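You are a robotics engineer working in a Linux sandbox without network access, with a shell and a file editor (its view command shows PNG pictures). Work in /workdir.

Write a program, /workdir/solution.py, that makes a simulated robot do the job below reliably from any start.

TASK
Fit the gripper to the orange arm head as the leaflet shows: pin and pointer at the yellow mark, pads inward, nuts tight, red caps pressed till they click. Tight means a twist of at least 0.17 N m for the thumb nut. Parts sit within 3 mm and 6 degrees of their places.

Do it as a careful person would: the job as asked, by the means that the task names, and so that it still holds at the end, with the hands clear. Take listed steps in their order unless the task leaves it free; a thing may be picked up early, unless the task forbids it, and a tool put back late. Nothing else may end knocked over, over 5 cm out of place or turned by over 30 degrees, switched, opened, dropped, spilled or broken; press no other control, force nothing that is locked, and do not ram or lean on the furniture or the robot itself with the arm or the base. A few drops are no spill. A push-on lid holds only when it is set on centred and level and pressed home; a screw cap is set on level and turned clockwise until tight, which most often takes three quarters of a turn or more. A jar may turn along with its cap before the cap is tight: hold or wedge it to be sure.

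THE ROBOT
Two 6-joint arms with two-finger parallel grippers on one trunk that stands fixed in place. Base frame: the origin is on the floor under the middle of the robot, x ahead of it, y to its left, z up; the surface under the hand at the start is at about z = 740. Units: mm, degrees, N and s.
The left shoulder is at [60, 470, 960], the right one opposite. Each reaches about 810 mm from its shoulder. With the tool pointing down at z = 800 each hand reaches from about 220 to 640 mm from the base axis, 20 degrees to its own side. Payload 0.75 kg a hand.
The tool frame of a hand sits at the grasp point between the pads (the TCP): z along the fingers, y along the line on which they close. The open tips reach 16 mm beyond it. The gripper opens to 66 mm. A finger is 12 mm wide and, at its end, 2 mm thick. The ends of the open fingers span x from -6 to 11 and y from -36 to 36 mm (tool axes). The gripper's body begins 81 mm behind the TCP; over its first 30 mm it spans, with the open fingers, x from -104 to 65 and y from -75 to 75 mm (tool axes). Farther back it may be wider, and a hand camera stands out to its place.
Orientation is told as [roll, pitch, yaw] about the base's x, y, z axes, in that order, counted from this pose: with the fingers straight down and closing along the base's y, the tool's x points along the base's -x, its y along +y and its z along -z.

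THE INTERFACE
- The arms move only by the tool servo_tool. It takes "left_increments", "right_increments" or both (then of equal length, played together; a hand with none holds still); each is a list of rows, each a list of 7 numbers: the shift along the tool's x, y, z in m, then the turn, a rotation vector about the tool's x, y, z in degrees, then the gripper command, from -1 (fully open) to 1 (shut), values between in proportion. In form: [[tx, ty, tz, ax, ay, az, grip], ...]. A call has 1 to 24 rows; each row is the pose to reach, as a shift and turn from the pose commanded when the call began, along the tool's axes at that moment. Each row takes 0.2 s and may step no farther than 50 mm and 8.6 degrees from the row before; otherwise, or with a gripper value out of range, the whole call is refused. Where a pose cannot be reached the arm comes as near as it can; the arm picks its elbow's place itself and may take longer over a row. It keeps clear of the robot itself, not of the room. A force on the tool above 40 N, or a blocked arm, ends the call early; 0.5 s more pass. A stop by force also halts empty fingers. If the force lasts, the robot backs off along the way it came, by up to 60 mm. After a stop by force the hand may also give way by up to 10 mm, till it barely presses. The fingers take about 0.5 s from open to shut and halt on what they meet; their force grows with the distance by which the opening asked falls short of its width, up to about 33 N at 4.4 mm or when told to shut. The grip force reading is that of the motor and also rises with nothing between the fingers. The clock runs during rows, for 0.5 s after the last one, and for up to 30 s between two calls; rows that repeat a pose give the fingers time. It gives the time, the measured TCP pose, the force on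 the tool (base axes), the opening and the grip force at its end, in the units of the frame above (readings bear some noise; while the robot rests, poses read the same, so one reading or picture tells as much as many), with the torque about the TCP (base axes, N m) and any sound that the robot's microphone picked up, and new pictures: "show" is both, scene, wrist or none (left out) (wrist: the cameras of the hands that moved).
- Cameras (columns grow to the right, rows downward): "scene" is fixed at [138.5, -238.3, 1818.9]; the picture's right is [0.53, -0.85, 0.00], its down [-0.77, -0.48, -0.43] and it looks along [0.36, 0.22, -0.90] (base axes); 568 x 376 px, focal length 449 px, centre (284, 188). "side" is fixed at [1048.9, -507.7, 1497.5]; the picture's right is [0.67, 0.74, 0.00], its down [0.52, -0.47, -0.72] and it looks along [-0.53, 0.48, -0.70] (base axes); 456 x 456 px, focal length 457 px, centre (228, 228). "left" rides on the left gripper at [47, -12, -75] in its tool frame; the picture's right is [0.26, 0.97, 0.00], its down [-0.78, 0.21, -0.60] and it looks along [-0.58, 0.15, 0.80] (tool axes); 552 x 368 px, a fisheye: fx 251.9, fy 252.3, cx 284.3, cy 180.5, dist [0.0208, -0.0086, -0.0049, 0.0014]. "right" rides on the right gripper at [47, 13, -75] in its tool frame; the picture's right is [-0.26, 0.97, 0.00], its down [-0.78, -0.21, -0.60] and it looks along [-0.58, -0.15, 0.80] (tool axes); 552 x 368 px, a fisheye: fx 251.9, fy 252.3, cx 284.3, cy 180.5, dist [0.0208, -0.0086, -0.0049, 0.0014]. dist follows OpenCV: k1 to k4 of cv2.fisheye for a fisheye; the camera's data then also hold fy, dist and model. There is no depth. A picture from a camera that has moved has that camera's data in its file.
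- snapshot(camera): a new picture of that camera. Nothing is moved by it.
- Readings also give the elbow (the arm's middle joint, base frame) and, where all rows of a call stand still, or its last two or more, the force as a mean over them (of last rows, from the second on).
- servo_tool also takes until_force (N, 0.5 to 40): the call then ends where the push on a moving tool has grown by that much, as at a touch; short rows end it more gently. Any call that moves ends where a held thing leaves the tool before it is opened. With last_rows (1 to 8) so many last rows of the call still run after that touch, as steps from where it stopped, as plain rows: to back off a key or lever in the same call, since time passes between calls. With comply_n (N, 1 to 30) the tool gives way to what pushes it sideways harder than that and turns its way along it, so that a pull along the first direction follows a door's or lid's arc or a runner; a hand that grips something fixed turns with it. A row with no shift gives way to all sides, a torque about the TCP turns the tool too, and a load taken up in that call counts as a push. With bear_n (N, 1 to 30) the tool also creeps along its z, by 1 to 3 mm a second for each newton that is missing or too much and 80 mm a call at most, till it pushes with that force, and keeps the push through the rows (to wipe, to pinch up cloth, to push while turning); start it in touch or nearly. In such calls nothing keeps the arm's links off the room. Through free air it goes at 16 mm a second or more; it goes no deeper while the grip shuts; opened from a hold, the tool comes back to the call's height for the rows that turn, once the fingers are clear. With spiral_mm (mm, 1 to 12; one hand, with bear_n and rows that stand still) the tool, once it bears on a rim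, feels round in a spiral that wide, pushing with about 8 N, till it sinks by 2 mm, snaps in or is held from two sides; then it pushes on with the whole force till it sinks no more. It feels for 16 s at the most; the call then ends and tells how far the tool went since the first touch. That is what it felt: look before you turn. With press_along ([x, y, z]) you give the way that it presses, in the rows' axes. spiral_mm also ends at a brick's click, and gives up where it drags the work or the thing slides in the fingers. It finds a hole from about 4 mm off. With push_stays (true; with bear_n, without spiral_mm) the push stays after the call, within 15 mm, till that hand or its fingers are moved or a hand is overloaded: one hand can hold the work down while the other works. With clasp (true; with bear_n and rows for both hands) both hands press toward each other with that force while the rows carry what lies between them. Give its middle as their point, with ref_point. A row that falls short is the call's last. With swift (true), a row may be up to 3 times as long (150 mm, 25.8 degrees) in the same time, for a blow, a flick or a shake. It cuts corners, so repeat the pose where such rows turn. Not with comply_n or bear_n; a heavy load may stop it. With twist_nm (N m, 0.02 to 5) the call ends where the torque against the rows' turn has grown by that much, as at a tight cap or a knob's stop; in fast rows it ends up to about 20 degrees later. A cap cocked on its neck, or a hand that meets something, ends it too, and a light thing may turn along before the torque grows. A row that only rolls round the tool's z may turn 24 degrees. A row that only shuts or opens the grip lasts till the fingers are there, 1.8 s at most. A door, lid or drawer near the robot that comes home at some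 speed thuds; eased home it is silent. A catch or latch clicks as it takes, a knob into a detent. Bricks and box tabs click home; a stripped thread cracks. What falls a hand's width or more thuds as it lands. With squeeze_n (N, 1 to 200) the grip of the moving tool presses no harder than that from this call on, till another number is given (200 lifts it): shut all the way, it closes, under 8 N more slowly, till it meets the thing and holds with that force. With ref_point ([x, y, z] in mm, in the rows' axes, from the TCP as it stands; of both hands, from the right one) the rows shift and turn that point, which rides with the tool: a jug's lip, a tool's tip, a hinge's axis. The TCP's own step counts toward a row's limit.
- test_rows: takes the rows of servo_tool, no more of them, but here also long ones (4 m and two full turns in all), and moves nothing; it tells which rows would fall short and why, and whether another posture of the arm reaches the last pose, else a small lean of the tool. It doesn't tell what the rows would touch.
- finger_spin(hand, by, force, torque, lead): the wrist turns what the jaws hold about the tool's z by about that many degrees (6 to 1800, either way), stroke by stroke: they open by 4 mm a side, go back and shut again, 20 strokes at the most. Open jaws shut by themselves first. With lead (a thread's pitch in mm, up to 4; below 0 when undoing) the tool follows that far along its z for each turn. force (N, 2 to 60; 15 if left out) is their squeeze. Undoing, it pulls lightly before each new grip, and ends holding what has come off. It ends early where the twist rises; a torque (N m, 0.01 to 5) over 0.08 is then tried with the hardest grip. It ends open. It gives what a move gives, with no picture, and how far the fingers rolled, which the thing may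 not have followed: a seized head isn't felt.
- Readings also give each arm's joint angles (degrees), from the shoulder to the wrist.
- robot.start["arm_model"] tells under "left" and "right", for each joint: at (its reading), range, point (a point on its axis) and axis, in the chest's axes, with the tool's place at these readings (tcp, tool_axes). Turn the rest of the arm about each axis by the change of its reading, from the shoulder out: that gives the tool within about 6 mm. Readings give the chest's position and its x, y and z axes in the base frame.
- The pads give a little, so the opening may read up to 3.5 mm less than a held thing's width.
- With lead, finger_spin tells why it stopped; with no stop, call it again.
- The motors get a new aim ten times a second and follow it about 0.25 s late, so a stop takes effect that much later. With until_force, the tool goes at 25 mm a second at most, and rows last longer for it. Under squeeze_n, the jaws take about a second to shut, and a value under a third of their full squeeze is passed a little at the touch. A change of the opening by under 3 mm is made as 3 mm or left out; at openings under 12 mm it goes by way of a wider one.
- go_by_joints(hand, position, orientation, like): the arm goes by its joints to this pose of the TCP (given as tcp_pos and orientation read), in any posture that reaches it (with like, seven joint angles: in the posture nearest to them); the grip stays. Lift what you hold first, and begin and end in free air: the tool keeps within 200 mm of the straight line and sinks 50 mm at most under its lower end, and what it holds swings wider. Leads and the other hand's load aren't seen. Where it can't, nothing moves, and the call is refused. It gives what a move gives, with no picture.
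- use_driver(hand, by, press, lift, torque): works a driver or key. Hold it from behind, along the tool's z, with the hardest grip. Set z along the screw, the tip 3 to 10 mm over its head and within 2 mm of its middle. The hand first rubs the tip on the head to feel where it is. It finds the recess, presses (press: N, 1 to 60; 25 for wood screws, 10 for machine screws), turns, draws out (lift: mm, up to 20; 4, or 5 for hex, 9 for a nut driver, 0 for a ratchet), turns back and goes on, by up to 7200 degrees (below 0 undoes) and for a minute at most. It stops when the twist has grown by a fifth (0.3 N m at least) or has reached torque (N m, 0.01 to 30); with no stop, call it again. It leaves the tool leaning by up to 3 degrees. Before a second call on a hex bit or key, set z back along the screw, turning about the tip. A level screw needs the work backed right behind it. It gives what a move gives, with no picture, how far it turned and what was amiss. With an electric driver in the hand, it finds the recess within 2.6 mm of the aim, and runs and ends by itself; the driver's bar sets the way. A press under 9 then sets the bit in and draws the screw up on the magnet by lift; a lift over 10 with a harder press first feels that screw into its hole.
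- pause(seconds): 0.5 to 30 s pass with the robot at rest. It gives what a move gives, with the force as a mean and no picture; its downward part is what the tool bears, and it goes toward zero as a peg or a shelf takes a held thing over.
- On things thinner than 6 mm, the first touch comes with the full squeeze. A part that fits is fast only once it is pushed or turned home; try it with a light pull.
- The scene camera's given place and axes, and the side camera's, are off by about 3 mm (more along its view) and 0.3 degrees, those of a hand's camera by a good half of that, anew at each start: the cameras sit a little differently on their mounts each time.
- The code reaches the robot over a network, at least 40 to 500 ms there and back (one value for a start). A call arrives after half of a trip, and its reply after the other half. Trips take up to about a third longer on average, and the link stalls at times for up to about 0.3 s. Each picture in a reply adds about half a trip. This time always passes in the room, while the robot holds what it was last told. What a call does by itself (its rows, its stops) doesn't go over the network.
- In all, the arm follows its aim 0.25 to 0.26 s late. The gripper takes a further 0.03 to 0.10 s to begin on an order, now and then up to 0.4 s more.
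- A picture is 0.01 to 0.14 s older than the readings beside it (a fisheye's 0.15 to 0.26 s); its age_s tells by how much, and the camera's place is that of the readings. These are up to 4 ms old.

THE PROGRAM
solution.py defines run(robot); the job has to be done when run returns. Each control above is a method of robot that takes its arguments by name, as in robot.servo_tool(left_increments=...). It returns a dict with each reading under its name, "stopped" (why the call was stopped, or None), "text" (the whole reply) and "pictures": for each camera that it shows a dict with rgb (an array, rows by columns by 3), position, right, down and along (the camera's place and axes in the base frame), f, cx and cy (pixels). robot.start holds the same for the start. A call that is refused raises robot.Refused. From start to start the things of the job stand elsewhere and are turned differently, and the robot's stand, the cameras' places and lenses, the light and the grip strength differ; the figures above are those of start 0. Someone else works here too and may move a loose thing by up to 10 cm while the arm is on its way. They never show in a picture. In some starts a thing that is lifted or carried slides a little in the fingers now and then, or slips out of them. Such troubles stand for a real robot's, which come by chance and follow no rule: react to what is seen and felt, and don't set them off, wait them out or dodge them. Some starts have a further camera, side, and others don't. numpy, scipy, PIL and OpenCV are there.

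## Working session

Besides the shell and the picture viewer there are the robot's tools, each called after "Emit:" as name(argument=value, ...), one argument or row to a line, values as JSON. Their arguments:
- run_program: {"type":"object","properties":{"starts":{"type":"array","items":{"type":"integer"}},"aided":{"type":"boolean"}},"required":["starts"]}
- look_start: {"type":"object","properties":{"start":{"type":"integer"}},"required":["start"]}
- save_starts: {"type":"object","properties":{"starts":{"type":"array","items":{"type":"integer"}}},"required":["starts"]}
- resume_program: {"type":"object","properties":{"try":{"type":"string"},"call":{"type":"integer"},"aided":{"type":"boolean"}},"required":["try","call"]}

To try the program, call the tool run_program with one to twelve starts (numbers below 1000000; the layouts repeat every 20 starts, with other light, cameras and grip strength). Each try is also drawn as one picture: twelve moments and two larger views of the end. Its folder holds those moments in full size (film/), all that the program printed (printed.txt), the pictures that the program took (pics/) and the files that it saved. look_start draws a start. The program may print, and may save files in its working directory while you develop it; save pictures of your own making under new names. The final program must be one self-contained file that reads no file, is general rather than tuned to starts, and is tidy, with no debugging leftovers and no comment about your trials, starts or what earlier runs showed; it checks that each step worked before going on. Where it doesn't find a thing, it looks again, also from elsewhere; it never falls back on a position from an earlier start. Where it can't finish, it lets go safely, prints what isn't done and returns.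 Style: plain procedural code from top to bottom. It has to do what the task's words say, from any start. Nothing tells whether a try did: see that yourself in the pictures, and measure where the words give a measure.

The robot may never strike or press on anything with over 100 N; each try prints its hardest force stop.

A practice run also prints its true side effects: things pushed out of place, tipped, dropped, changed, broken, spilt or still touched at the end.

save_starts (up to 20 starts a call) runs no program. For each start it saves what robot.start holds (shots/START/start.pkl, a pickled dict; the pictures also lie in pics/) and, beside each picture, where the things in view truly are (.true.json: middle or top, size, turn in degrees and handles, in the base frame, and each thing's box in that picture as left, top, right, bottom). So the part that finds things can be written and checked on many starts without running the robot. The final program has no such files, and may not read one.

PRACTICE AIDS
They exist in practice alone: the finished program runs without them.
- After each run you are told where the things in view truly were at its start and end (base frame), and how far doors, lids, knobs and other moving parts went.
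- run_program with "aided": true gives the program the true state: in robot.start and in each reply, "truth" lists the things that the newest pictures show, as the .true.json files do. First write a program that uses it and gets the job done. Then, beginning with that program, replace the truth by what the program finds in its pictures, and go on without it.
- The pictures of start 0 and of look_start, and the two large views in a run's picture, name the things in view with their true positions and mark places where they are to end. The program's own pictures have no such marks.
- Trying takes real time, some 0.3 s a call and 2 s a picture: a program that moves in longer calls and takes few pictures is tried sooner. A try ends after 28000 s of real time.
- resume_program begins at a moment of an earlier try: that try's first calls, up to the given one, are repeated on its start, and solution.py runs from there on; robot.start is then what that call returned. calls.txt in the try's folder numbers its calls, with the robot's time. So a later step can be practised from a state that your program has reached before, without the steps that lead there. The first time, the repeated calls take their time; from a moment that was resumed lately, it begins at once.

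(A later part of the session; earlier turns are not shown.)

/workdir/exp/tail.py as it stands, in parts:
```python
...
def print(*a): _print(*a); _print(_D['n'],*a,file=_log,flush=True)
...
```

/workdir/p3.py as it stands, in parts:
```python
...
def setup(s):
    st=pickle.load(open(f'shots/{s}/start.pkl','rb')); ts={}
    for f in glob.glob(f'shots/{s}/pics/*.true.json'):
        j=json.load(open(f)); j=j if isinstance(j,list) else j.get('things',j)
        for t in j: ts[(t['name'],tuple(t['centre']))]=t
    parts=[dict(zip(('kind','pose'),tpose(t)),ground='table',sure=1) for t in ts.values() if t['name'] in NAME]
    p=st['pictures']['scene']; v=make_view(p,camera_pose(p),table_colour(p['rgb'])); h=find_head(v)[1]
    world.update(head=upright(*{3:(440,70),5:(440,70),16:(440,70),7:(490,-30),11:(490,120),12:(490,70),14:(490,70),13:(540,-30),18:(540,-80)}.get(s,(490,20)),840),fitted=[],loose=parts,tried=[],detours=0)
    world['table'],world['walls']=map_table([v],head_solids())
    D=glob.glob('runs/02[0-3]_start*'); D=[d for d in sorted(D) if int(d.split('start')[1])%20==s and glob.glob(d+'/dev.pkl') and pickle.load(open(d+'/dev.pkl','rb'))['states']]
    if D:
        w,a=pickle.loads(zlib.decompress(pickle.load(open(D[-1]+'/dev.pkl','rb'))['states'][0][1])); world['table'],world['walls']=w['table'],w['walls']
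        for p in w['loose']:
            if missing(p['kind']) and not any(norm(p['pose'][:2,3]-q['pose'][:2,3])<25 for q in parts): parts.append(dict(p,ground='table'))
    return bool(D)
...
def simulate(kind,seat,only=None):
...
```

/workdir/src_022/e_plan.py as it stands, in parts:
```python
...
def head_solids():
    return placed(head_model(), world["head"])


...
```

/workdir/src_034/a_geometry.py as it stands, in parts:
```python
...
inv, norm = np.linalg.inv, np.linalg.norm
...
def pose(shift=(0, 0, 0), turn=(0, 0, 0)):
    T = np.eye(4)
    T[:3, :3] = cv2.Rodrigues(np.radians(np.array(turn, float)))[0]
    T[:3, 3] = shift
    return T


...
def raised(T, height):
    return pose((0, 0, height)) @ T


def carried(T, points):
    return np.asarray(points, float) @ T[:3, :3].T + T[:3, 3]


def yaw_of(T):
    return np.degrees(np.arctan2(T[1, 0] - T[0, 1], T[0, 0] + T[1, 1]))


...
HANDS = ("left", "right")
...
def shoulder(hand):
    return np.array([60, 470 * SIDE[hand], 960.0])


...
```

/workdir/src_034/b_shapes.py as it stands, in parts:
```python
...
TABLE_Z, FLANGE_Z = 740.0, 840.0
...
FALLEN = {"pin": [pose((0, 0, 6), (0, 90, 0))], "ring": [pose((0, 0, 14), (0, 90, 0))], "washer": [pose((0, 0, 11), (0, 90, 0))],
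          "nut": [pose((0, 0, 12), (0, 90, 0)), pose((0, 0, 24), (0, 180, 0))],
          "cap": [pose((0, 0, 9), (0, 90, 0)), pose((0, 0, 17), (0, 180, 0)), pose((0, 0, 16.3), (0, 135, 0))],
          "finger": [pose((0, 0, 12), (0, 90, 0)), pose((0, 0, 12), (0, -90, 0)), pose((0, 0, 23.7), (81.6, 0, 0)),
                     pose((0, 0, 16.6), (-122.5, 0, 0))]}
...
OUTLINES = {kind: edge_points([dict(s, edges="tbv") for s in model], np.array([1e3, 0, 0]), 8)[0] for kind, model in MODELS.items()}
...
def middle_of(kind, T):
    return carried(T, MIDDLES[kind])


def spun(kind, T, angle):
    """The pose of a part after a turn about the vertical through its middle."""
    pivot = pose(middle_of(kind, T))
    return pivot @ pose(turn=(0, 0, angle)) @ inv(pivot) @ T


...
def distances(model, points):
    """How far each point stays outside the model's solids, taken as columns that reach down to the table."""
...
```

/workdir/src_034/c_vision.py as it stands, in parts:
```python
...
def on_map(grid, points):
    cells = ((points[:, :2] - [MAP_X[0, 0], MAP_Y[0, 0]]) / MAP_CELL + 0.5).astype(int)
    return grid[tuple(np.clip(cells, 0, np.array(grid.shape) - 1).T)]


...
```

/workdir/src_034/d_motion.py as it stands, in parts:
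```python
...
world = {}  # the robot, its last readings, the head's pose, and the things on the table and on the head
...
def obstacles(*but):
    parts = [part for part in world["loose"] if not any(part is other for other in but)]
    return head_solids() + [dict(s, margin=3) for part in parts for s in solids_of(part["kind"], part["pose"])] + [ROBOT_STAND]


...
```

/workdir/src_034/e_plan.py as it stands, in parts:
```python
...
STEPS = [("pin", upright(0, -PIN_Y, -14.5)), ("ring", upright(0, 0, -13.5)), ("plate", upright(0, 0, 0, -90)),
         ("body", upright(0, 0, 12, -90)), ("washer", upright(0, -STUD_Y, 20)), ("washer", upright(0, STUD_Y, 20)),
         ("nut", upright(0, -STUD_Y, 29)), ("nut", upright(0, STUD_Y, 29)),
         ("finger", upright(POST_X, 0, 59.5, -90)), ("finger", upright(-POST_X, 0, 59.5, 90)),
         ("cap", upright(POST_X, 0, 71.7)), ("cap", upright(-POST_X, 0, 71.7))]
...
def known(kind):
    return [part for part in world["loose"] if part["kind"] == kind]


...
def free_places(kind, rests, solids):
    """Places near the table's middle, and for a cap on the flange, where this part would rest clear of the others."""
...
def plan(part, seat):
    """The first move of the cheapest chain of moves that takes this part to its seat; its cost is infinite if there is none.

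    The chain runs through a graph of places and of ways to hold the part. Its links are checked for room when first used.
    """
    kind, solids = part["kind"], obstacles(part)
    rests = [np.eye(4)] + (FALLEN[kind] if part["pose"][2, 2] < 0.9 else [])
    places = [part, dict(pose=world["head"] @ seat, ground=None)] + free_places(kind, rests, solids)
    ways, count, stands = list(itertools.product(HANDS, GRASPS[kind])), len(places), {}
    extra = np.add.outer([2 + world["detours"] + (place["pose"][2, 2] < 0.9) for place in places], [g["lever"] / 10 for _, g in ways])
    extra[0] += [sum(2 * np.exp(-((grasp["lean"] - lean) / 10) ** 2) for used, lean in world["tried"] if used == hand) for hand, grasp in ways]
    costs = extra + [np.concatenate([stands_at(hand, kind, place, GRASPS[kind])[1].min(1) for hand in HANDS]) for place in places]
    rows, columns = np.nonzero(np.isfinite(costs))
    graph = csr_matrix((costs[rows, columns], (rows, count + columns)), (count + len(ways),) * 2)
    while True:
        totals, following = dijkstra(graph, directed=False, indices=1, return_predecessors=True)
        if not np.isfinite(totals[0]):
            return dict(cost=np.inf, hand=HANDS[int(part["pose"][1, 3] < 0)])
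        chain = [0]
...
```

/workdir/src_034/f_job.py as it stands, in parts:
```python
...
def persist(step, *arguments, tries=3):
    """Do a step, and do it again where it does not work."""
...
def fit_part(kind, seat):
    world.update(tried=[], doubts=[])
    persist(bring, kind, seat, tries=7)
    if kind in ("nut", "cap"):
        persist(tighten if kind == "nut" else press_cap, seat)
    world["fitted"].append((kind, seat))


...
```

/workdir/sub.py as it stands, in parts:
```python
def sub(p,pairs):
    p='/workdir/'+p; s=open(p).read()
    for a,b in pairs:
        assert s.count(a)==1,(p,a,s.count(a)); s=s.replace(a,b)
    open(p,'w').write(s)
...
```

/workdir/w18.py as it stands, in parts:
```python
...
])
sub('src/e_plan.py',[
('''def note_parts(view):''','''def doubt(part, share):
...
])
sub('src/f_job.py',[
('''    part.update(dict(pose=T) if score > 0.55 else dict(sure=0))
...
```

```bash
cd /workdir && cat src/c_vision.py
```

```text
# ---------------------------------------------------------------- pictures
# A view holds a picture, its camera's lens and pose, a map for each colour, and the robot's fingers in front of it.

def ramp(value, low, high):
    return np.clip((value - low) / (high - low), 0, 1)


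def table_colour(rgb):
    """The colour of the green table in this picture, or None where too little of it shows."""
    pixels = rgb[::2, ::2].reshape(-1, 3).astype(np.float32)
    green = (pixels[:, 1] > 1.07 * pixels[:, 0]) & (pixels[:, 1] > 1.07 * pixels[:, 2]) & (pixels[:, 1] > 50)
    return np.median(pixels[green], 0) if green.mean() > 0.04 else None


def colour_maps(smooth, table):
    """How well each pixel goes with each of the colours, after balancing the picture on the table's green."""
    balanced = smooth * np.float32([117, 150, 122] / table)
    bright = balanced.max(2) / 150
    r, g, b = np.log(balanced + 8).transpose(2, 0, 1)
    green, warm = ramp(g - (r + b) / 2, 0.09, 0.17), (r - b) / 2
    plain = 1 - ramp(abs(warm), 0.1, 0.22)
    table = green * plain * ramp(bright, 0.25, 0.45)
    dark = np.maximum((1 - table) * plain * ramp(bright, 0.95, 0.6), ramp(bright, 0.42, 0.28))
    yellow = ramp(g - b, 0.22, 0.45) * ramp(warm, 0.08, 0.2) * ramp(r - g, 0.65, 0.45)
    red, shade = ramp(r - g, 0.2, 0.55) * ramp(g - b, 0.45, 0.25), ramp(bright, 0.85, 0.6)
    return np.dstack([table, (1 - green) * plain * ramp(bright, 0.4, 0.65), dark, yellow, red,
                      ramp(r - g, 0.35, 0.55) * ramp(g - b, 0.15, 0.35), ramp(-warm, 0.15, 0.3),
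                      np.maximum.reduce([table, dark, shade]), np.maximum(yellow, red) * (1 - shade), shade])


def camera_pose(picture):
    T = pose(picture["position"])
    T[:3, :3] = Rotation.from_matrix(np.transpose([picture[axis] for axis in ("right", "down", "along")])).as_matrix()
    return T


def make_view(picture, camera, table):
    smooth = cv2.GaussianBlur(picture["rgb"].astype(np.float32), (0, 0), 0.6)
    return dict(lens=picture, pose=camera, smooth=smooth, maps=colour_maps(smooth, table), jaws=[], tool=np.eye(4))


def pixels_of(view, points):
    lens, (x, y, z) = view["lens"], carried(inv(view["pose"]), points).T
    if lens.get("model") != "fisheye":
        z = np.maximum(z, 1e-6)
        return np.c_[lens["cx"] - 0.5 + lens["f"] * x / z, lens["cy"] - 0.5 + lens["f"] * y / z]
    off_axis = np.maximum(np.hypot(x, y), 1e-9)
    angle = np.minimum(np.arctan2(off_axis, z), 1.5)
    scale = angle * np.polyval([*lens["dist"][::-1], 1], angle ** 2) / off_axis
    return np.c_[lens["cx"] + lens["f"] * scale * x, lens["cy"] + lens["fy"] * scale * y]


def sample(image, pixels):
    """The image's values at a grid of pixel positions."""
    pixels = np.clip(pixels, -9, 9999).astype(np.float32)
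    return cv2.remap(image, pixels[..., 0], pixels[..., 1], cv2.INTER_LINEAR)


def shown(view, points, others=(), depth=0.0):
    """Which points lie in the picture and are not hidden by the fingers or the other solids (up to depth behind them)."""
    eye, lens, pixels = view["pose"][:3, 3], view["lens"], pixels_of(view, points)
    seen = ((pixels > 3) & (pixels < np.array(view["smooth"].shape[1::-1]) - 4)).all(1)
    if view["jaws"]:
        seen &= np.hypot(pixels[:, 0] - lens["cx"], pixels[:, 1] - lens["cy"]) < 1.05 * lens["f"]
    rays, to_tool = points[seen] - eye, inv(view["tool"])
    rays *= 1 + (depth - 0.5) / norm(rays, axis=1)[:, None]
    ends = np.r_[[eye], eye + rays]
    seen[seen] = ((cast(within(others, ends.min(0), ends.max(0)), eye, rays)[0] > 1)
                  & (cast(view["jaws"], carried(to_tool, eye), rays @ to_tool[:3, :3].T)[0] > 1))
    return seen


def best_of(options):
    return max(options, key=lambda option: option[0])


def score_colours(maps, known, colour, body):
    """How well an image of colour indices goes with the colour maps, for each shift. Only known cells count."""
    misfit, weight, total = np.full(np.subtract(known.shape, body.shape) + 1, -1e-3), 1e-3, 0
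    for index in np.unique(colour[colour >= 0]):
        mask = (colour == index).astype(np.float32)
        agree = cv2.matchTemplate(maps[..., index] * known, mask / mask.sum(), cv2.TM_CCORR)
        share, say = 1 if known.all() else cv2.matchTemplate(known, mask / mask.sum(), cv2.TM_CCORR), mask.sum() ** 0.4
        misfit = misfit + say * share * np.log(0.04 + 0.96 * np.clip(agree / (share + 1e-3), 0, 1))
        weight, total = weight + say * share, total + say
    inside = 1 if known.all() else cv2.matchTemplate(known, np.float32(body / body.sum()), cv2.TM_CCORR)
    return np.exp(misfit / (weight + 1e-3 * total)) * np.clip(0.85 + 0.15 * inside, 0, 1) * ramp(inside, 0.05, 0.45)


def match_colours(view, model, T, reach, others=(), ground="table", turns=(0,)):
    """Slide the model's image by up to reach mm over the picture, at each of these turns about the vertical.

    With a ground, the model rests on a level surface of that colour. Gives the best score (0 to 1) and the pose there.
    """
    middle, radius = extent(model)
    eye, target = view["pose"][:3, 3], carried(T, middle)
    line = (target - eye) / norm(target - eye)
    across = np.cross(line, view["pose"][:3, 1])
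    across = np.array([across, np.cross(line, across)]) / norm(across)
    cell = min(radius / 13, 3.0)
    inner, slide = int(radius * 1.15 / cell) + 4, int(np.ceil(reach / cell))
    steps = np.arange(-inner - slide, inner + slide + 1) * cell
    grid = target + steps[:, None, None] * across[1] + steps[None, :, None] * across[0]
    points, size, core = grid.reshape(-1, 3), len(steps), slice(slide, len(steps) - slide)
    others = [s for s in others if not ground or s["z"][1] > GROUNDS[ground] + 3]
    known = shown(view, points, others, 3 * radius if ground else 0).reshape(size, size).astype(np.float32)
    maps, options = sample(view["maps"], pixels_of(view, points).reshape(size, size, 2)), []
    for turn in turns:
        turned = pose(target, (0, 0, turn)) @ pose(-target) @ T
        depth, colour = cast(model, carried(inv(turned), eye), (grid[core, core].reshape(-1, 3) - eye) @ turned[:3, :3])
        body, colour = np.isfinite(depth).reshape(2 * inner + 1, -1).astype(np.uint8), colour.reshape(2 * inner + 1, -1)
        if ground:
            colour[(cv2.dilate(body, np.ones((7, 7))) > 0) & (body == 0)] = COLOURS.index(ground)
        scores = score_colours(maps, known, colour, body)
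        row, column = np.unravel_index(scores.argmax(), scores.shape)
        ray = grid[inner + row, inner + column] - eye
        ray *= (target[2] - eye[2]) / min(ray[2], -1e-3) if ground else norm(target - eye) / norm(ray)
        options.append((float(scores[row, column]), pose(eye + ray - target) @ turned))
    return best_of(options)


def nearest_edges(view, pixels, normals, width):
    """For each pixel: how far along its normal the likeliest edge lies, and how clear that edge is (0 to 1)."""
    steps = np.arange(-int(5 * width + 3), int(5 * width + 3) + 1) * 0.5
    profile = sample(view["smooth"], pixels[:, None] + normals[:, None] * steps[:, None])
    slope = norm(profile[:, 2:] - profile[:, :-2], axis=2)
    before, here, after, steps = slope[:, :-2], slope[:, 1:-1], slope[:, 2:], steps[2:-2]
    clear = here ** 2 / (here ** 2 + 64) * (here > before) * (here >= after)
    best = np.arange(len(pixels)), (clear * np.exp(-0.5 * (steps / width) ** 2)).argmax(1)
    fine = 0.25 * (before - after)[best] / np.minimum((before - 2 * here + after)[best], -1e-6)
    return steps[best[1]] + np.clip(fine, -0.5, 0.5), clear[best]


def fit_edges(view, model, T, spread, widths=(3, 2, 1.5, 1), others=(), pivot=None):
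    """Move the model till its edges lie on the picture's. Spread tells how unsure its pose is, in the pivot's frame.

    Gives the share of its edges that were found, the pose, and what the picture tells about it (an information matrix).
    """
    pivot = T if pivot is None else pivot
    local, eye, x = inv(pivot) @ T, view["pose"][:3, 3], np.zeros(6)
    prior = np.diag(1 / np.array(spread, float) ** 2)
    for width in widths:
        now = pivot @ pose(x[:3], x[3:]) @ local
        own_eye = carried(inv(now), eye)
        points, directions = edge_points(model, own_eye, 3 * norm(own_eye) / view["lens"]["f"])
        rays = points - own_eye
        seen = (cast(model, own_eye, rays)[0] > 1 - 0.5 / norm(rays, axis=1)) & shown(view, carried(now, points), others)
        if seen.sum() < 8:
            return 0.0, T, np.zeros((6, 6))
        points, directions = points[seen], directions[seen]
        pixels = pixels_of(view, carried(now, points))
        normals = (pixels_of(view, carried(now, points + 0.1 * directions)) - pixels)[:, ::-1] * [-1, 1]
        normals /= norm(normals, axis=1)[:, None] + 1e-9
        miss, clear = nearest_edges(view, pixels, normals, width)
        moved = [pixels_of(view, carried(pivot @ pose(y[:3], y[3:]) @ local, points)) for y in x + 0.01 * np.eye(6)]
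        slope, step = ((np.array(moved) - pixels) * normals).sum(2).T / 0.01, np.zeros(6)
        for _ in range(8):
            weight = clear / (1 + ((miss - slope @ step) / (0.6 * width)) ** 2) ** 2
            information = slope.T @ (weight[:, None] * slope)
            step = np.linalg.solve(information + prior, slope.T @ (weight * miss) - prior @ x)
        x += step
    found = (ramp(clear, 0.1, 0.5) * ramp(abs(miss - slope @ step), 1.4, 0.7)).mean()
    return float(found), pivot @ pose(x[:3], x[3:]) @ local, information


# ---------------------------------------------------------------- finding things on the table

MAP_CELL = 2.0
MAP_X, MAP_Y = np.meshgrid(np.arange(170, 900, MAP_CELL), np.arange(-640, 640, MAP_CELL), indexing="ij")
MAIN_COLOUR = dict(pin="dark", ring="yellow", plate="blue", body="grey", washer="grey", nut="yellow", finger="grey", cap="red")
LOOK_ALIKE = dict(plate=(0, 180), body=(0, 180), finger=(0, 45, -45, 90, -90, 180))  # turns that are easily mixed up


def map_points(mask, z):
    return np.c_[MAP_X[mask], MAP_Y[mask], np.full(mask.sum(), z)]


def from_above(view, z, others=()):
    """The colour maps on a level plane, and where that plane is in sight."""
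    points = map_points(np.ones(MAP_X.shape, bool), z)
    seen = shown(view, points, others) & (distances(others, points - [0, 0, 20]) > 6)
    return sample(view["maps"], pixels_of(view, points).reshape(*MAP_X.shape, 2)), seen.reshape(MAP_X.shape)


def patches(mask):
    """The connected patches of a map, largest first, each as a mask."""
    _, labels, stats, _ = cv2.connectedComponentsWithStats(mask.astype(np.uint8))
    return [labels == i + 1 for i in np.argsort(-stats[1:, cv2.CC_STAT_AREA]) if stats[i + 1, cv2.CC_STAT_AREA] >= 12]


def disc(size):
    return cv2.getStructuringElement(cv2.MORPH_ELLIPSE, (int(size / MAP_CELL) | 1,) * 2)


def opened(mask, size):
    return cv2.morphologyEx(mask.astype(np.uint8), cv2.MORPH_OPEN, disc(size)) > 0


def grown(mask, size):
    return cv2.dilate(mask.astype(np.uint8), disc(2 * size)) > 0


def find_head(view):
    """The score and the pose of the arm head in a view from afar."""
    maps, seen = from_above(view, FLANGE_Z - 20)
    best = (0.0, None)
    for patch in patches(opened((maps[..., COLOURS.index("orange")] > 0.5) & seen, 8))[:2]:
        for yaw in range(0, 360, 20):
            guess = upright(MAP_X[patch].mean(), MAP_Y[patch].mean(), FLANGE_Z, yaw) @ pose((-50, 0, 0))
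            best = max(best, match_colours(view, HEAD, guess, 70, ground=None), key=lambda match: match[0])
    if best[1] is None:
        return best
    eye, line = view["pose"][:3, 3], best[1][:3, 3] - view["pose"][:3, 3]
    level = upright(*(eye + line * (FLANGE_Z - eye[2]) / line[2]), yaw_of(best[1]))
    score, T = max((match_colours(view, HEAD, level @ pose(turn=(0, 0, turn)), 9, ground=None)
                    for turn in range(-12, 13, 4)), key=lambda match: match[0])
    return score, fit_edges(view, HEAD, upright(*T[:2, 3], FLANGE_Z, yaw_of(T)), (5, 5, 0.1, 0.01, 0.01, 4), (2, 1.5, 1))[1]


def distance_to(mask):
    return MAP_CELL * cv2.distanceTransform((~mask).astype(np.uint8), cv2.DIST_L2, 5)


def map_table(views, head):
    """A map of the distance to the table's edge, and the walls: the leaflet's stand and what lies beyond the table.

    Walls are wide patches that no view shows green. They rise in steps, each given as its top and the distance to it.
    """
    bare, seen, table = np.zeros((3, *MAP_X.shape), bool)
    for view in views:
        maps, in_sight = from_above(view, TABLE_Z, head)
        bare, seen = bare | opened(in_sight & (maps[..., 0] > 0.6), 14), seen | in_sight
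    cv2.fillConvexPoly(table.view(np.uint8), cv2.convexHull(cv2.findNonZero(opened(bare, 40).view(np.uint8))), 1)
    behind = np.maximum.accumulate(opened(seen & ~bare & (MAP_X > 340), 136), 0)
    widened = cv2.dilate(behind.astype(np.uint8), np.ones((1, 41))) > 0
    return distance_to(~table), [(TABLE_Z + top, distance_to(behind & np.pad(widened, ((cells, 0), (0, 0)))[:len(behind)]))
                                 for cells, top in ((0, 80), (15, 160), (35, 280))]


def on_map(grid, points):
    cells = ((points[:, :2] - [MAP_X[0, 0], MAP_Y[0, 0]]) / MAP_CELL + 0.5).astype(int)
    return grid[tuple(np.clip(cells, 0, np.array(grid.shape) - 1).T)]


def share_shown(view, kind, T, others):
    return shown(view, carried(T, OUTLINES[kind]) + [0, 0, 2], others).mean()


def measure_part(view, kind, T, others, ground="table"):
    """Fit a part that rests on this ground at about this pose. Gives a score and its pose."""
    model, free, fits = model_of(kind, T), spins_freely(kind, T), []
    slid = match_colours(view, model, T, 10, others, ground, (0,) if free else (-14, -7, 0, 7, 14))[1]
    for start in [slid] if norm((slid - T)[:3, 3]) < 3 else [slid, T]:
        spread = (4, 4, 0.6, 0.01, 0.01, 0.01 if free else 8)
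        found, fit, _ = fit_edges(view, model, start, spread, (4, 3, 2, 1.5, 1), others, pose(middle_of(kind, start)))
        fits.append((np.sqrt(found * match_colours(view, model, fit, 1, others, ground)[0]), fit))
    return best_of(fits)


def may_be(kind, patch, maps):
    """Whether a patch on the map shows enough of this part's colour."""
    return maps[patch, COLOURS.index(MAIN_COLOUR[kind])].sum() * MAP_CELL ** 2 > 0.08 * SIZES[kind] ** 2


def explain_patch(view, patch, maps, kinds, others):
    """The upright part that explains most of a patch, as (score, kind, pose, the cells that it covers), or None."""
    cells, eye, options = map_points(patch, TABLE_Z + 6), view["pose"][:3, 3], []
    (x, y), radius = cv2.minEnclosingCircle(np.float32(cells[:, :2]))
    for kind in [kind for kind in kinds if may_be(kind, patch, maps) and radius > 0.3 * SIZES[kind]]:
        reach = min(max(radius - SIZES[kind], 0), 80) + 0.6 * SIZES[kind] + 4
        score, T = match_colours(view, MODELS[kind], upright(x, y, TABLE_Z), reach, others,
                                 turns=(0,) if kind in ROUND else range(0, 360, 20))
        if score > 0.5:
            score, T = best_of(measure_part(view, kind, spun(kind, T, turn), others) for turn in LOOK_ALIKE.get(kind, (0,)))
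            covered = patch.copy()
            covered[patch] = np.isfinite(cast(placed(MODELS[kind], T), eye, cells - eye)[0])
            if score > 0.62 and covered.sum() * MAP_CELL ** 2 > 0.3 * SIZES[kind] ** 2:
                options.append((score, kind, T, covered))
    return max(options, key=lambda option: option[0] * option[3].sum() ** 0.12, default=None)


def sighting(view, kind, T, score, others, ground="table"):
    """A loose part as this view shows it. It is the surer the nearer it is and the more of it shows."""
    sure = score * (0.5 + 0.5 * share_shown(view, kind, T, others)) * (1 - norm(T[:3, 3] - view["pose"][:3, 3]) / 2500)
    return dict(kind=kind, pose=T, ground=ground, sure=sure, fresh=True)


def find_parts(view, kinds, others, area):
    """The parts of these kinds that stand upright on this area of the table in a hand camera's view."""
    maps, seen = from_above(view, TABLE_Z + 6, others)
    parts, waiting = [], patches(opened((maps[..., 0] < 0.5) & seen & area, 5))
    while waiting:
        patch = waiting.pop()
        best = explain_patch(view, patch, maps, kinds, others)
        if best:
            score, kind, T, covered = best
            parts.append(sighting(view, kind, T, score, others))
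            waiting += patches(opened(patch & ~grown(covered, 7), 7))
    return parts


def tell_rest(views, kind, place, others, ground):
    """How a part that has fallen rests at about this place, judged from all these views. Gives a score and its pose."""
    rests = [resting(kind, rest, (*place[:2], GROUNDS[ground])) for rest in [np.eye(4)] + FALLEN.get(kind, [])]
    options = [(0.0, spun(kind, T, turn)) for T in rests for turn in ((0,) if spins_freely(kind, T) else range(0, 360, 30))]
    for view in views:
        fits = [(score, *measure_part(view, kind, T, others, ground)) for score, T in options]
        options = sorted(((before + score, T) for before, score, T in fits), key=lambda option: -option[0])[:14]
    return options[0][0] / len(views), options[0][1]


def find_fallen(view, kind, solids, area):
    """Parts of this kind that rest in any way, on this area of the table or on the head, beside the known solids."""
    eye, parts = view["pose"][:3, 3], []
    for ground, level in GROUNDS.items():
        bare = grown(area, 40) if ground == "table" else np.hypot(MAP_X - solids[1]["centre"][0], MAP_Y - solids[1]["centre"][1]) < 200
        rays = map_points(bare, level) - eye
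        depth, colour = cast(solids, eye, rays)
        bare[bare] = depth > 1 if ground == "table" else (colour == COLOURS.index(ground)) & (abs(depth - 1) * -rays[:, 2] < 3)
        maps, seen = from_above(view, level)
        for patch in patches(opened(~grown(~bare, 3) & seen & (maps[..., COLOURS.index(ground)] < 0.5), 5)):
            cells = map_points(patch, level)
            if area[patch].mean() > 0.4 and may_be(kind, patch, maps) and np.ptp(cells, axis=0).max() < 3.5 * SIZES[kind]:
                place = cells.mean(0) + (eye - cells.mean(0)) * min(0.5 * SIZES[kind], 14) / (eye[2] - level)
                score, T = tell_rest([view], kind, place, solids, ground)
                if score > 0.6:
                    parts.append(sighting(view, kind, T, score, solids, ground))
    return parts
```

```bash
cd /workdir && cat src/b_shapes.py
```

```text
# ---------------------------------------------------------------- shapes
# A model is a list of convex solids. Each has a colour for its top and one for its sides (None: no sure colour), and
# tells which of its edges show in a picture: t(op), b(ottom), v(ertical), and f(ar) for an end that faces away.

COLOURS = ("table", "grey", "dark", "yellow", "red", "orange", "blue", "hole", "lit", "shade")


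def slab(outline, z0, z1, top=None, side=None, edges="tbv"):
    corners = np.array(outline, float)
    along = np.roll(corners, -1, 0) - corners
    out = np.c_[along[:, 1], -along[:, 0]] / norm(along, axis=1)[:, None]
    planes = np.r_[np.c_[out, np.zeros(len(out)), -(out * corners).sum(1)], [[0, 0, -1, z0], [0, 0, 1, -z1]]]
    centre = corners.mean(0)
    return dict(corners=corners, planes=planes, centre=centre, radius=norm(corners - centre, axis=1).max(),
                z=(z0, z1), colours=(side, top), edges=edges)


def block(x0, x1, y0, y1, z0, z1, *looks):
    return slab([(x0, y0), (x1, y0), (x1, y1), (x0, y1)], z0, z1, *looks)


def strip(length, width, corner, z0, z1, *looks):
    x, y = length / 2, width / 2
    half = [(x, corner - y), (x, y - corner), (x - corner, y), (corner - x, y)]
    return slab(half + [(-a, -b) for a, b in half], z0, z1, *looks)


def rod(x, y, radius, z0, z1, top=None, side=None, edges="tbv"):
    return dict(centre=np.array([x, y], float), radius=radius, z=(z0, z1), colours=(side, top), edges=edges)


def spot(x, y, radius, z, colour=None):
    return rod(x, y, radius, z - 0.01, z + 0.03 - radius / 1000, colour, None, "t")


def spot_below(radius, z):
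    return rod(0, 0, radius, z - 0.03, z, None, None, "b")


def placed(model, T):
    """The model as it stands upright at this pose."""
    flat, solids = upright(*T[:3, 3], yaw_of(T)), []
    for s in model:
        rest = (s["z"][0] + T[2, 3], s["z"][1] + T[2, 3], s["colours"][1], s["colours"][0], s["edges"])
        if "corners" in s:
            solids.append(slab(s["corners"] @ flat[:2, :2].T + flat[:2, 3], *rest))
        else:
            solids.append(rod(*(flat[:2, :2] @ s["centre"] + flat[:2, 3]), s["radius"], *rest))
    return solids


TABLE_Z, FLANGE_Z = 740.0, 840.0
GROUNDS = dict(table=TABLE_Z, dark=750.0, orange=816.0, grey=FLANGE_Z, blue=852.0)  # where a part may rest, by colour
STUD_Y, PIN_Y, POST_X = 60.0, 35.0, 43.3
ROBOT_STAND = dict(block(-300, 160, -640, 640, 0, 835), margin=12)

# The head's origin is the middle of the flange's face; the yellow mark lies towards -y.
HEAD = [block(-107, 170, -108, 108, -100, -90, "dark", None, ""), rod(0, 0, 90, -90, -22, "orange", "orange", ""),
        block(60, 140, -66, 66, -90, -24, "orange", "orange", ""), block(140, 168, -25, 25, -90, -35, None, None, ""),
        rod(0, 0, 76, -22, 0, "grey", None, "t"), spot(0, 0, 14.6, 0),
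        block(-12.6, 12.6, -98.7, -75, -19, -3, "yellow", "yellow"), block(-12.6, 12.6, 75, 98.7, -19, -3, "blue", "blue"),
        spot(0, -PIN_Y, 11.4, 0, "yellow"), spot(0, -PIN_Y, 7.2, 0), spot(0, PIN_Y, 11.4, 0, "blue"), spot(0, PIN_Y, 7.2, 0),
        rod(0, -STUD_Y, 4, 0, 37), rod(0, STUD_Y, 4, 0, 37),
        *(rod(x, y, 12, -90, -85, None, None, "") for x in (-92, 152) for y in (-93, 93))]

# A part's origin is the middle of its underside. The plate's pin hole and the body's pointer lie towards +x, the
# finger's pad towards -y.
CARRIAGE = [block(-15, 15, -24, 14.7, 42.2, 47.5, "grey"), block(-5, 5, -5, 5, 47.5, 58.5, "grey"),
            rod(0, 0, 3.6, 58.5, 68.4, None, None, "tv")]
MODELS = {
    "pin": [rod(0, 0, 6, 1.2, 23.8, "dark", "dark", "fv"), rod(0, 0, 5, 23.8, 25, None, "dark", "t"),
            rod(0, 0, 5, 0, 1.2, None, None, "b")],
    "ring": [rod(0, 0, 14, 1.2, 24, "yellow", "yellow"), spot(0, 0, 9, 24.4, "hole"), spot_below(9, 0.8)],
    "plate": [strip(147.6, 50, 8, 0, 12, "blue", "blue"), spot(0, 0, 15.3, 12), spot(PIN_Y, 0, 7.4, 12, "hole"),
              spot(STUD_Y, 0, 5.3, 12, "hole"), spot(-STUD_Y, 0, 5.3, 12, "hole")],
    "body": [block(-20, 20, -62, 62, 0.5, 42.2, "dark", "dark"), strip(148, 32, 6.4, 0, 8, "grey"),
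             slab([(74, -9.4), (86.5, 0), (74, 9.4)], 0, 8, "yellow", "yellow"),
             block(-8, 8, -19.3, 19.3, 42, 42.6, "grey", None, "t"), block(-14, 14, -68, -62, 6, 18, None, None, ""),
             spot(STUD_Y, 0, 4.8, 8), spot(-STUD_Y, 0, 4.8, 8)]
    + placed(CARRIAGE, upright(0, POST_X, 0)) + placed(CARRIAGE, upright(0, -POST_X, 0, 180)),
    "washer": [rod(0, 0, 11, 0.5, 8.5, "grey"), spot(0, 0, 4.5, 8.9, "hole"), spot_below(4.5, 0.1)],
    "nut": [rod(0, 0, 12.15, 10.2, 24.2, "lit", "yellow"), rod(0, 0, 9, 0, 10.2, None, None, "bv"), spot_below(4.3, 0)],
    "finger": [block(-12, 12, -15.3, 12, 0, 12, "grey"), block(-12, 12, -24, -15.3, 0, 54.8, "grey"),
               block(-10, 10, -28, -24, 27, 53, "dark", "dark"), block(-5.5, 5.5, -5.5, 5.5, -0.03, 12.03, "hole", "hole", "tb")],
    "cap": [rod(0, 0, 8.85, 0, 14.1, "red", "red"), rod(0, 0, 5.9, 14.1, 16.8, "red", "red", "t"), spot_below(4.2, 0),
            rod(0, 0, 2.8, -0.06, 0, None, "shade", ""), rod(0, 0, 2.6, 16.8, 16.83, "lit", None, "")],
}
ROUND = ("pin", "ring", "washer", "nut", "cap")
REVERSIBLE = ("pin", "ring", "washer")  # the same either way up

# The ways in which a part that has fallen may lie, besides upright.
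FALLEN = {"pin": [pose((0, 0, 6), (0, 90, 0))], "ring": [pose((0, 0, 14), (0, 90, 0))], "washer": [pose((0, 0, 11), (0, 90, 0))],
          "nut": [pose((0, 0, 12), (0, 90, 0)), pose((0, 0, 24), (0, 180, 0))],
          "cap": [pose((0, 0, 9), (0, 90, 0)), pose((0, 0, 17), (0, 180, 0)), pose((0, 0, 16.3), (0, 135, 0))],
          "finger": [pose((0, 0, 12), (0, 90, 0)), pose((0, 0, 12), (0, -90, 0)), pose((0, 0, 23.7), (81.6, 0, 0)),
                     pose((0, 0, 16.6), (-122.5, 0, 0))]}
FALLEN_MODELS = dict(MODELS, nut=[dict(s, colours=("yellow", "yellow")) for s in MODELS["nut"][:2]] + MODELS["nut"][2:],
                     washer=[rod(0, 0, 11, 0.5, 8.5, "shade", "grey"), rod(0, 0, 11, 0.44, 0.5, None, "shade", ""),
                             spot(0, 0, 4.5, 8.9), spot_below(4.5, 0.1)])

# One of the robot's fingers, as sections along the tool's z: z, x from, x to, and how far its inner and outer faces
# stand outside the opening.
JAW = np.array([[15.5, 0.6, 9.9, 0, 1.5], [0, -5, 12.9, 1.6, 7.1], [-20, -12.5, 16.6, 3.8, 17], [-38, -19.6, 20.1, 5.8, 25],
                [-46, -24, 30, 6.7, 26], [-58, -27, 31, 8, 27], [-62, -27, 18, 8, 27], [-84, -20, 18, 8, 27]])


def jaw_corners(section, opening, side):
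    z, x0, x1, inner, outer = section
    return np.array([[x, side * (opening / 2 + y), z] for x, y in ((x0, inner), (x1, inner), (x1, outer), (x0, outer))])


def jaw_solids(opening):
    """Both fingers in the tool frame, a little oversize, as what they hide in a hand camera's picture."""
    hulls = [ConvexHull(np.concatenate([jaw_corners(s, opening, side) for s in part]))
             for side in (1, -1) for part in (JAW[:4], JAW[3:7], JAW[6:])]
    return [dict(planes=hull.equations - [0, 0, 0, 0.9]) for hull in hulls]


def extent(model):
    """The middle of a model and the radius of a ball round it."""
    low = np.min([np.r_[s["corners"].min(0) if "corners" in s else s["centre"] - s["radius"], s["z"][0]] for s in model], 0)
    high = np.max([np.r_[s["corners"].max(0) if "corners" in s else s["centre"] + s["radius"], s["z"][1]] for s in model], 0)
    return (low + high) / 2, np.hypot((high - low)[:2].max(), high[2] - low[2]) / 2


def within(model, low, high):
    """The solids that may reach into the box between these corners."""
    return [s for s in model if s["z"][1] > low[2] and low[0] - s["radius"] < s["centre"][0] < high[0] + s["radius"]
            and low[1] - s["radius"] < s["centre"][1] < high[1] + s["radius"]]


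def cast(model, origin, rays):
    """For each ray: how far it goes before it meets the model, and the index of the colour there (-1: none sure)."""
    nearest, colour = np.full(len(rays), np.inf), np.full(len(rays), -1)
    rays = np.where(abs(rays) < 1e-9, 1e-9, rays)
    for s in model:
        if "planes" in s:
            slope = s["planes"][:, :3] @ rays.T
            t = -(s["planes"] @ np.r_[origin, 1])[:, None] / slope
            enter, leave = np.where(slope < 0, t, 0).max(0), np.where(slope > 0, t, np.inf).min(0)
        else:
            d, a = origin[:2] - s["centre"], rays[:, 0] ** 2 + rays[:, 1] ** 2
            mid = -(rays[:, :2] @ d) / a
            half = np.sqrt(np.maximum(mid ** 2 - (d @ d - s["radius"] ** 2) / a, 0))
            t = (np.array(s["z"])[:, None] - origin[2]) / rays[:, 2]
            enter, leave = np.maximum(np.maximum(mid - half, t.min(0)), 0), np.minimum(mid + half, t.max(0))
        hit = (enter < leave) & (enter < nearest)
        nearest[hit] = enter[hit]
        if "colours" in s:
            side, top = (COLOURS.index(c) if c else -1 for c in s["colours"])
            colour[hit] = np.where(origin[2] + enter[hit] * rays[hit, 2] > s["z"][1] - 1e-3, top, side)
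    return nearest, colour


def edge_points(model, eye, spacing):
    """Points along the model's edges as seen from the eye, and the edges' directions there."""
    points, directions, lines = [], [], []
    for s in model:
        z0, z1 = s["z"]
        levels = [z for flag, z, far in (("b", z0, eye[2] > z0), ("t", z1, eye[2] < z1))
                  if flag in s["edges"] or far and "f" in s["edges"]]
        if "corners" in s:
            posts = s["corners"]
            lines += [((*a, z), (*b, z)) for z in levels for a, b in zip(posts, np.roll(posts, -1, 0))]
        else:
            count = max(12, int(2 * np.pi * s["radius"] / spacing))
            angles = np.arange(count) * 2 * np.pi / count
            out = np.c_[np.cos(angles), np.sin(angles)]
            for z in levels:
                points.append(np.c_[s["centre"] + s["radius"] * out, np.full(count, z)])
                directions.append(np.c_[-out[:, 1], out[:, 0], np.zeros(count)])
            d = eye[:2] - s["centre"]
            grazing = np.arctan2(d[1], d[0]) + np.arccos(min(1, s["radius"] / norm(d))) * np.array([1, -1])
            posts = s["centre"] + s["radius"] * np.c_[np.cos(grazing), np.sin(grazing)]
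        if "v" in s["edges"]:
            lines += [((*a, z0), (*a, z1)) for a in posts]
    for a, b in np.array(lines):
        count = max(2, int(norm(b - a) / spacing))
        points.append(a + np.outer((np.arange(count) + 0.7) / (count + 0.4), b - a))
        directions.append(np.tile((b - a) / norm(b - a), (count, 1)))
    return np.concatenate(points), np.concatenate(directions)


OUTLINES = {kind: edge_points([dict(s, edges="tbv") for s in model], np.array([1e3, 0, 0]), 8)[0] for kind, model in MODELS.items()}
MIDDLES = {kind: extent(model)[0] * [0, 1, 1] for kind, model in MODELS.items()}
SIZES = {kind: extent(model)[1] for kind, model in MODELS.items()}


def model_of(kind, T):
    return MODELS[kind] if T[2, 2] > 0.9 else FALLEN_MODELS[kind]


def middle_of(kind, T):
    return carried(T, MIDDLES[kind])


def spun(kind, T, angle):
    """The pose of a part after a turn about the vertical through its middle."""
    pivot = pose(middle_of(kind, T))
    return pivot @ pose(turn=(0, 0, angle)) @ inv(pivot) @ T


def resting(kind, rest, place):
    """The pose of a part that rests in this way with its middle over this place."""
    return pose(place - middle_of(kind, rest) * [1, 1, 0]) @ rest


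def spins_freely(kind, T):
    return kind in ROUND and abs(T[2, 2]) > 0.9


def solids_of(kind, T):
    """The room that a part takes up at this pose."""
    if T[2, 2] > 0.98:
        return placed(MODELS[kind], T)
    points = carried(T, OUTLINES[kind])
    return [slab(points[ConvexHull(points[:, :2]).vertices, :2], points[:, 2].min(), points[:, 2].max())]


def distances(model, points):
    """How far each point stays outside the model's solids, taken as columns that reach down to the table."""
    least = np.full(len(points), np.inf)
    for s in model:
        if "planes" in s:
            beside = (s["planes"][:-2, :2] @ points[:, :2].T + s["planes"][:-2, 3:]).max(0)
        else:
            beside = norm(points[:, :2] - s["centre"], axis=1) - s["radius"]
        least = np.minimum(least, np.maximum(beside, points[:, 2] - s["z"][1]) - s.get("margin", 0))
    return least
```

```bash
cd /workdir && export OMP_NUM_THREADS=1; head -40 p4.py; echo ------; head -40 p5.py; cat > z17.py <<'EOF'
from p3 import *
R={}
for s in range(20):
    setup(s); h=world['head'][:2,3]
    for p in world['loose']:
        m=middle_of(p['kind'],p['pose'])[:2]
        R.setdefault(p['kind'],[]).append((*m,*(m-h),norm(m-h),min(norm(m-shoulder(x)[:2]) for x in HANDS),on_map(world['walls'][0][1],m[None])[0],on_map(world['table'],m[None])[0], min(norm(m-middle_of(q['kind'],q['pose'])[:2]) for q in world['loose'] if q is not p)))
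for k,v in R.items():
    v=np.array(v); print(k,len(v),'x y dx dy d reach wall edge nn'); print('   ',v.min(0).round()); print('   ',v.max(0).round())
EOF
python z17.py
```

```text
from p3 import *
setup(0); world['loose']=[]; far=np.full(MAP_X.shape,999.,np.float32); world['walls']=[(820,far)]
for xy in [(490,20),(493,20),(490,-30),(543,-28),(540,-30),(540,-80)]:
    world['head']=upright(*xy,840); world['fitted']=STEPS[:10]; so=obstacles(); print(xy)
    for g in GRASPS['cap']:
        if not 40<g['lean']<95: continue
        out=[]
        for h in HANDS:
            c,T=best_stand(h,'cap',dict(pose=world['head']@STEPS[10][1],ground=None),g,so)
            if T is not None: out.append('%s %.1f'%(h,c)+(' yaw %.0f cl %.1f str %.0f q%s'%(np.degrees(np.arctan2(T[1,2],T[0,2])),clearance(T,hand_points(17),so),norm(wrist_reach(h,T)),backward(h,T).round())))
        if out: print('  ',g['lean'],*out)
------
from p3 import *
def job(s):
    setup(s); rng=np.random.default_rng(s); base=list(world['loose']); out=[]; t0=time.process_time()
    for i,(kind,seat) in enumerate(STEPS):
        if kind not in FALLEN or i in (9,): continue
        for rest in FALLEN[kind]:
            world['fitted']=STEPS[:i]; left=kinds_left(); world['loose']=[]
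            for p in base:
                if missing(p['kind'])>(p['kind']==kind): world['loose'].append(p)
            so=obstacles()
            while True:
                xy=np.array([rng.uniform(300,600),rng.uniform(-330,330),740.]); P=xy[None]
                if distances(so,P)[0]>SIZES[kind]+3 and on_map(world['table'],P)[0]>20 and on_map(world['walls'][0][1],P)[0]>25: break
            part=dict(kind=kind,pose=spun(kind,resting(kind,rest,xy),rng.uniform(0,360)),ground='table',sure=1); world['loose'].append(part)
            out.append('%s%d t%d'%(kind[:2],i,round(tilt_of(rest)))+simulate(kind,seat,part)+(' @%d,%d d%d'%(*xy[:2],distances(so,P)[0])))
    return '%2d %.0fs '%(s,time.process_time()-t0)+'\n      '.join(out)
if __name__=='__main__':
    with mp.Pool(2) as p:
        for l in p.imap(job,list(map(int,sys.argv[1:])) or range(20)): print(l,flush=True)
ring 20 x y dx dy d reach wall edge nn
    [ 307.  -91. -183. -161.  140.  275.   46.   52.   53.]
    [674. 367. 234. 340. 358. 664. 552. 474. 238.]
pin 20 x y dx dy d reach wall edge nn
    [ 257.   38. -191.  -42.  153.  315.  176.   48.   53.]
    [443. 402. -47. 382. 387. 505. 572. 194. 184.]
plate 20 x y dx dy d reach wall edge nn
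    [ 350.  193. -119.  194.  211.  325.   50.  118.   96.]
    [524. 462.  45. 396. 404. 522. 592. 286. 220.]
body 20 x y dx dy d reach wall edge nn
    [503. 132.  32. 151. 237. 452.   0. 127. 108.]
    [736. 410. 261. 340. 398. 690. 475. 410. 288.]
washer 40 x y dx dy d reach wall edge nn
    [ 245. -395. -202. -412.  151.  319.   49.   32.   54.]
    [717. 200. 192. 180. 421. 702. 499. 416. 208.]
finger 40 x y dx dy d reach wall edge nn
    [ 281. -397. -179. -415.  131.  300.   50.   62.   47.]
    [682. 148. 167.  78. 417. 726. 436. 408. 226.]
nut 40 x y dx dy d reach wall edge nn
    [ 292. -447. -175. -417.  130.  307.  122.   68.   47.]
    [618.  52. 110. -18. 420. 604. 392. 346. 148.]
cap 40 x y dx dy d reach wall edge nn
    [ 426. -474.  -64. -408.  136.  409.   48.  172.   48.]
    [ 692.  -79.  192. -136.  409.  696.  304.  424.  173.]
```

```bash
cd /workdir && export OMP_NUM_THREADS=1; python - <<'EOF'
from sub import *
sub('src/e_plan.py',[('''    kind, solids = part["kind"], obstacles(part)
    rests = [np.eye(4)] + (FALLEN[kind] if part["pose"][2, 2] < 0.9 else [])
    places = [part, dict(pose=world["head"] @ seat, ground=None)] + free_places(kind, rests, solids)
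''','''    kind, solids = part["kind"], obstacles(part)
    rests = [np.eye(4)] + (FALLEN[kind] if part["pose"][2, 2] < 0.9 else [])
    sunk = max(TABLE_Z - carried(part["pose"], OUTLINES[kind])[:, 2].min(), 0)
    places = [dict(part, pose=raised(part["pose"], sunk)), dict(pose=world["head"] @ seat, ground=None)]
    places += free_places(kind, rests, solids)
''')])
sub('src/f_job.py',[('''        persist(tighten if kind == "nut" else press_cap, seat)
''','''        persist(tighten if kind == "nut" else press_cap, seat, tries=5)
''')])
EOF
./b.sh full; cat > z18.py <<'EOF'
from p3 import *
def job(n):
    s=n%20; setup(s); rng=np.random.default_rng(n); t0=time.process_time(); parts=world['loose']
    for p in parts:
        k=p['kind']; so=obstacles(p)
        for _ in range(200):
            a=rng.uniform(0,7); d=rng.uniform(0,70); T=pose((d*np.cos(a),d*np.sin(a),0))@spun(k,p['pose'],rng.uniform(0,360)); P=carried(T,OUTLINES[k])*[1,1,0]; m=middle_of(k,T)
            if distances(so,P).min()>12 and on_map(world['walls'][0][1],P).min()>8 and on_map(world['table'],P).min()>20 and m[0]<745: p['pose']=T; break
    out=[]
    for kind,seat in STEPS:
        before={id(p):(p,p['pose'].copy()) for p in known(kind)}
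        r=simulate(kind,seat) if known(kind) else ' ?'
        gone=[(p,T) for p,T in before.values() if not any(p is q for q in world['loose'])]
        if 'IMP' in r or ('(' in r and int(r.split('(')[1].split(')')[0])>24):
            T=gone[0][1]; m=middle_of(kind,T)
            out.append('%s%s @%d,%d y%d reach %d wall %d head %d'%(kind,r,m[0],m[1],yaw_of(T),min(norm(m[:2]-shoulder(x)[:2]) for x in HANDS),on_map(world['walls'][0][1],m[None])[0],distances(head_solids(),m[None]*[1,1,0])[0]))
        world['fitted'].append((kind,seat))
    return '%3d %s %.0fs '%(n,world['head'][:2,3],time.process_time()-t0)+' | '.join(out)
if __name__=='__main__':
    with mp.Pool(2) as p:
        for l in p.imap(job,range(int(sys.argv[1]),int(sys.argv[2]))): print(l,flush=True)
EOF
time timeout 560 python z18.py 0 60
```

```text
  0 [490.  20.] 24s 
  1 [490.  20.] 23s 
  2 [490.  20.] 26s 
  3 [440.  70.] 21s 
  4 [490.  20.] 22s 
  5 [440.  70.] 21s 
  6 [490.  20.] 24s 
  7 [490. -30.] 29s 
  8 [490.  20.] 24s 
  9 [490.  20.] 25s 
 10 [490.  20.] 23s 
 11 [490. 120.] 21s 
 12 [490.  70.] 19s 
 13 [540. -30.] 23s cap r12/12(29)F r72/72 @562,-283 y46 reach 535 wall 212 head 118
 14 [490.  70.] 20s 
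 15 [490.  20.] 26s 
 16 [440.  70.] 26s ring IMPOSSIBLE @653,195 y-133 reach 653 wall 68 head 43 | body IMPOSSIBLE @503,383 y-72 reach 451 wall 0 head 205
 17 [490.  20.] 24s 
 18 [540. -80.] 27s cap r12/12(26)F r72/72 @562,-447 y-95 reach 502 wall 208 head 186
 19 [490.  20.] 28s 
 20 [490.  20.] 27s 
 21 [490.  20.] 25s 
 22 [490.  20.] 25s 
 23 [440.  70.] 21s 
 24 [490.  20.] 24s 
 25 [440.  70.] 22s 
 26 [490.  20.] 27s 
 27 [490. -30.] 27s 
 28 [490.  20.] 26s 
 29 [490.  20.] 24s 
 30 [490.  20.] 24s 
 31 [490. 120.] 19s 
 32 [490.  70.] 17s 
 33 [540. -30.] 23s cap r12/12(29)F r72/72 @599,-279 y97 reach 572 wall 174 head 141
 34 [490.  70.] 21s 
 35 [490.  20.] 27s 
 36 [440.  70.] 25s ring IMPOSSIBLE @628,232 y16 reach 616 wall 32 head 54 | body IMPOSSIBLE @503,383 y-72 reach 451 wall 0 head 205
 37 [490.  20.] 26s 
 38 [540. -80.] 26s cap r12/12(26)F r72/72 @612,-466 y179 reach 552 wall 158 head 238
 39 [490.  20.] 27s 
 40 [490.  20.] 26s 
real	9m20.020s
user	0m0.524s
sys	0m0.201s
```

```bash
cd /workdir && export OMP_NUM_THREADS=1; sed -i "s#runs/02\[0-3\]_start\*#runs/03[0-4]_start*#" p3.py; sed -i 's/range(int(sys.argv\[1\]),int(sys.argv\[2\]))/eval(sys.argv[1])/' z18.py; time timeout 560 python z18.py "[16,36,56,76]+list(range(41,56))+list(range(57,72))"
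```

```text
 16 [440.  70.] 20s 
 36 [440.  70.] 20s 
 56 [440.  70.] 19s 
 76 [440.  70.] 19s 
 41 [490.  20.] 24s 
 42 [490.  20.] 24s 
 43 [440.  70.] 22s 
 44 [490.  20.] 24s 
 45 [440.  70.] 21s 
 46 [490.  20.] 24s 
 47 [490. -30.] 29s 
 48 [490.  20.] 24s 
 49 [490.  20.] 26s 
 50 [490.  20.] 23s 
 51 [490. 120.] 20s 
 52 [490.  70.] 20s 
 53 [540. -30.] 22s cap r12/12(29)F r72/72 @554,-279 y-5 reach 530 wall 221 head 109
 54 [490.  70.] 20s 
 55 [490.  20.] 24s 
 57 [490.  20.] 23s 
 58 [540. -80.] 27s cap r12/12(26)F r72/72 @535,-327 y49 reach 496 wall 236 head 99
 59 [490.  20.] 25s 
 60 [490.  20.] 25s 
 61 [490.  20.] 24s 
 62 [490.  20.] 26s 
 63 [440.  70.] 20s 
 64 [490.  20.] 23s 
 65 [440.  70.] 18s body IMPOSSIBLE @722,222 y116 reach 707 wall 206 head 112
 66 [490.  20.] 22s 
 67 [490. -30.] 29s 
 68 [490.  20.] 24s 
 69 [490.  20.] 26s 
 70 [490.  20.] 24s body IMPOSSIBLE @698,221 y-67 reach 684 wall 274 head 93
 71 [490. 120.] 19s finger IMPOSSIBLE @690,-54 y0 reach 755 wall 27 head 66
real	7m20.501s
user	13m51.887s
sys	0m12.720s
```

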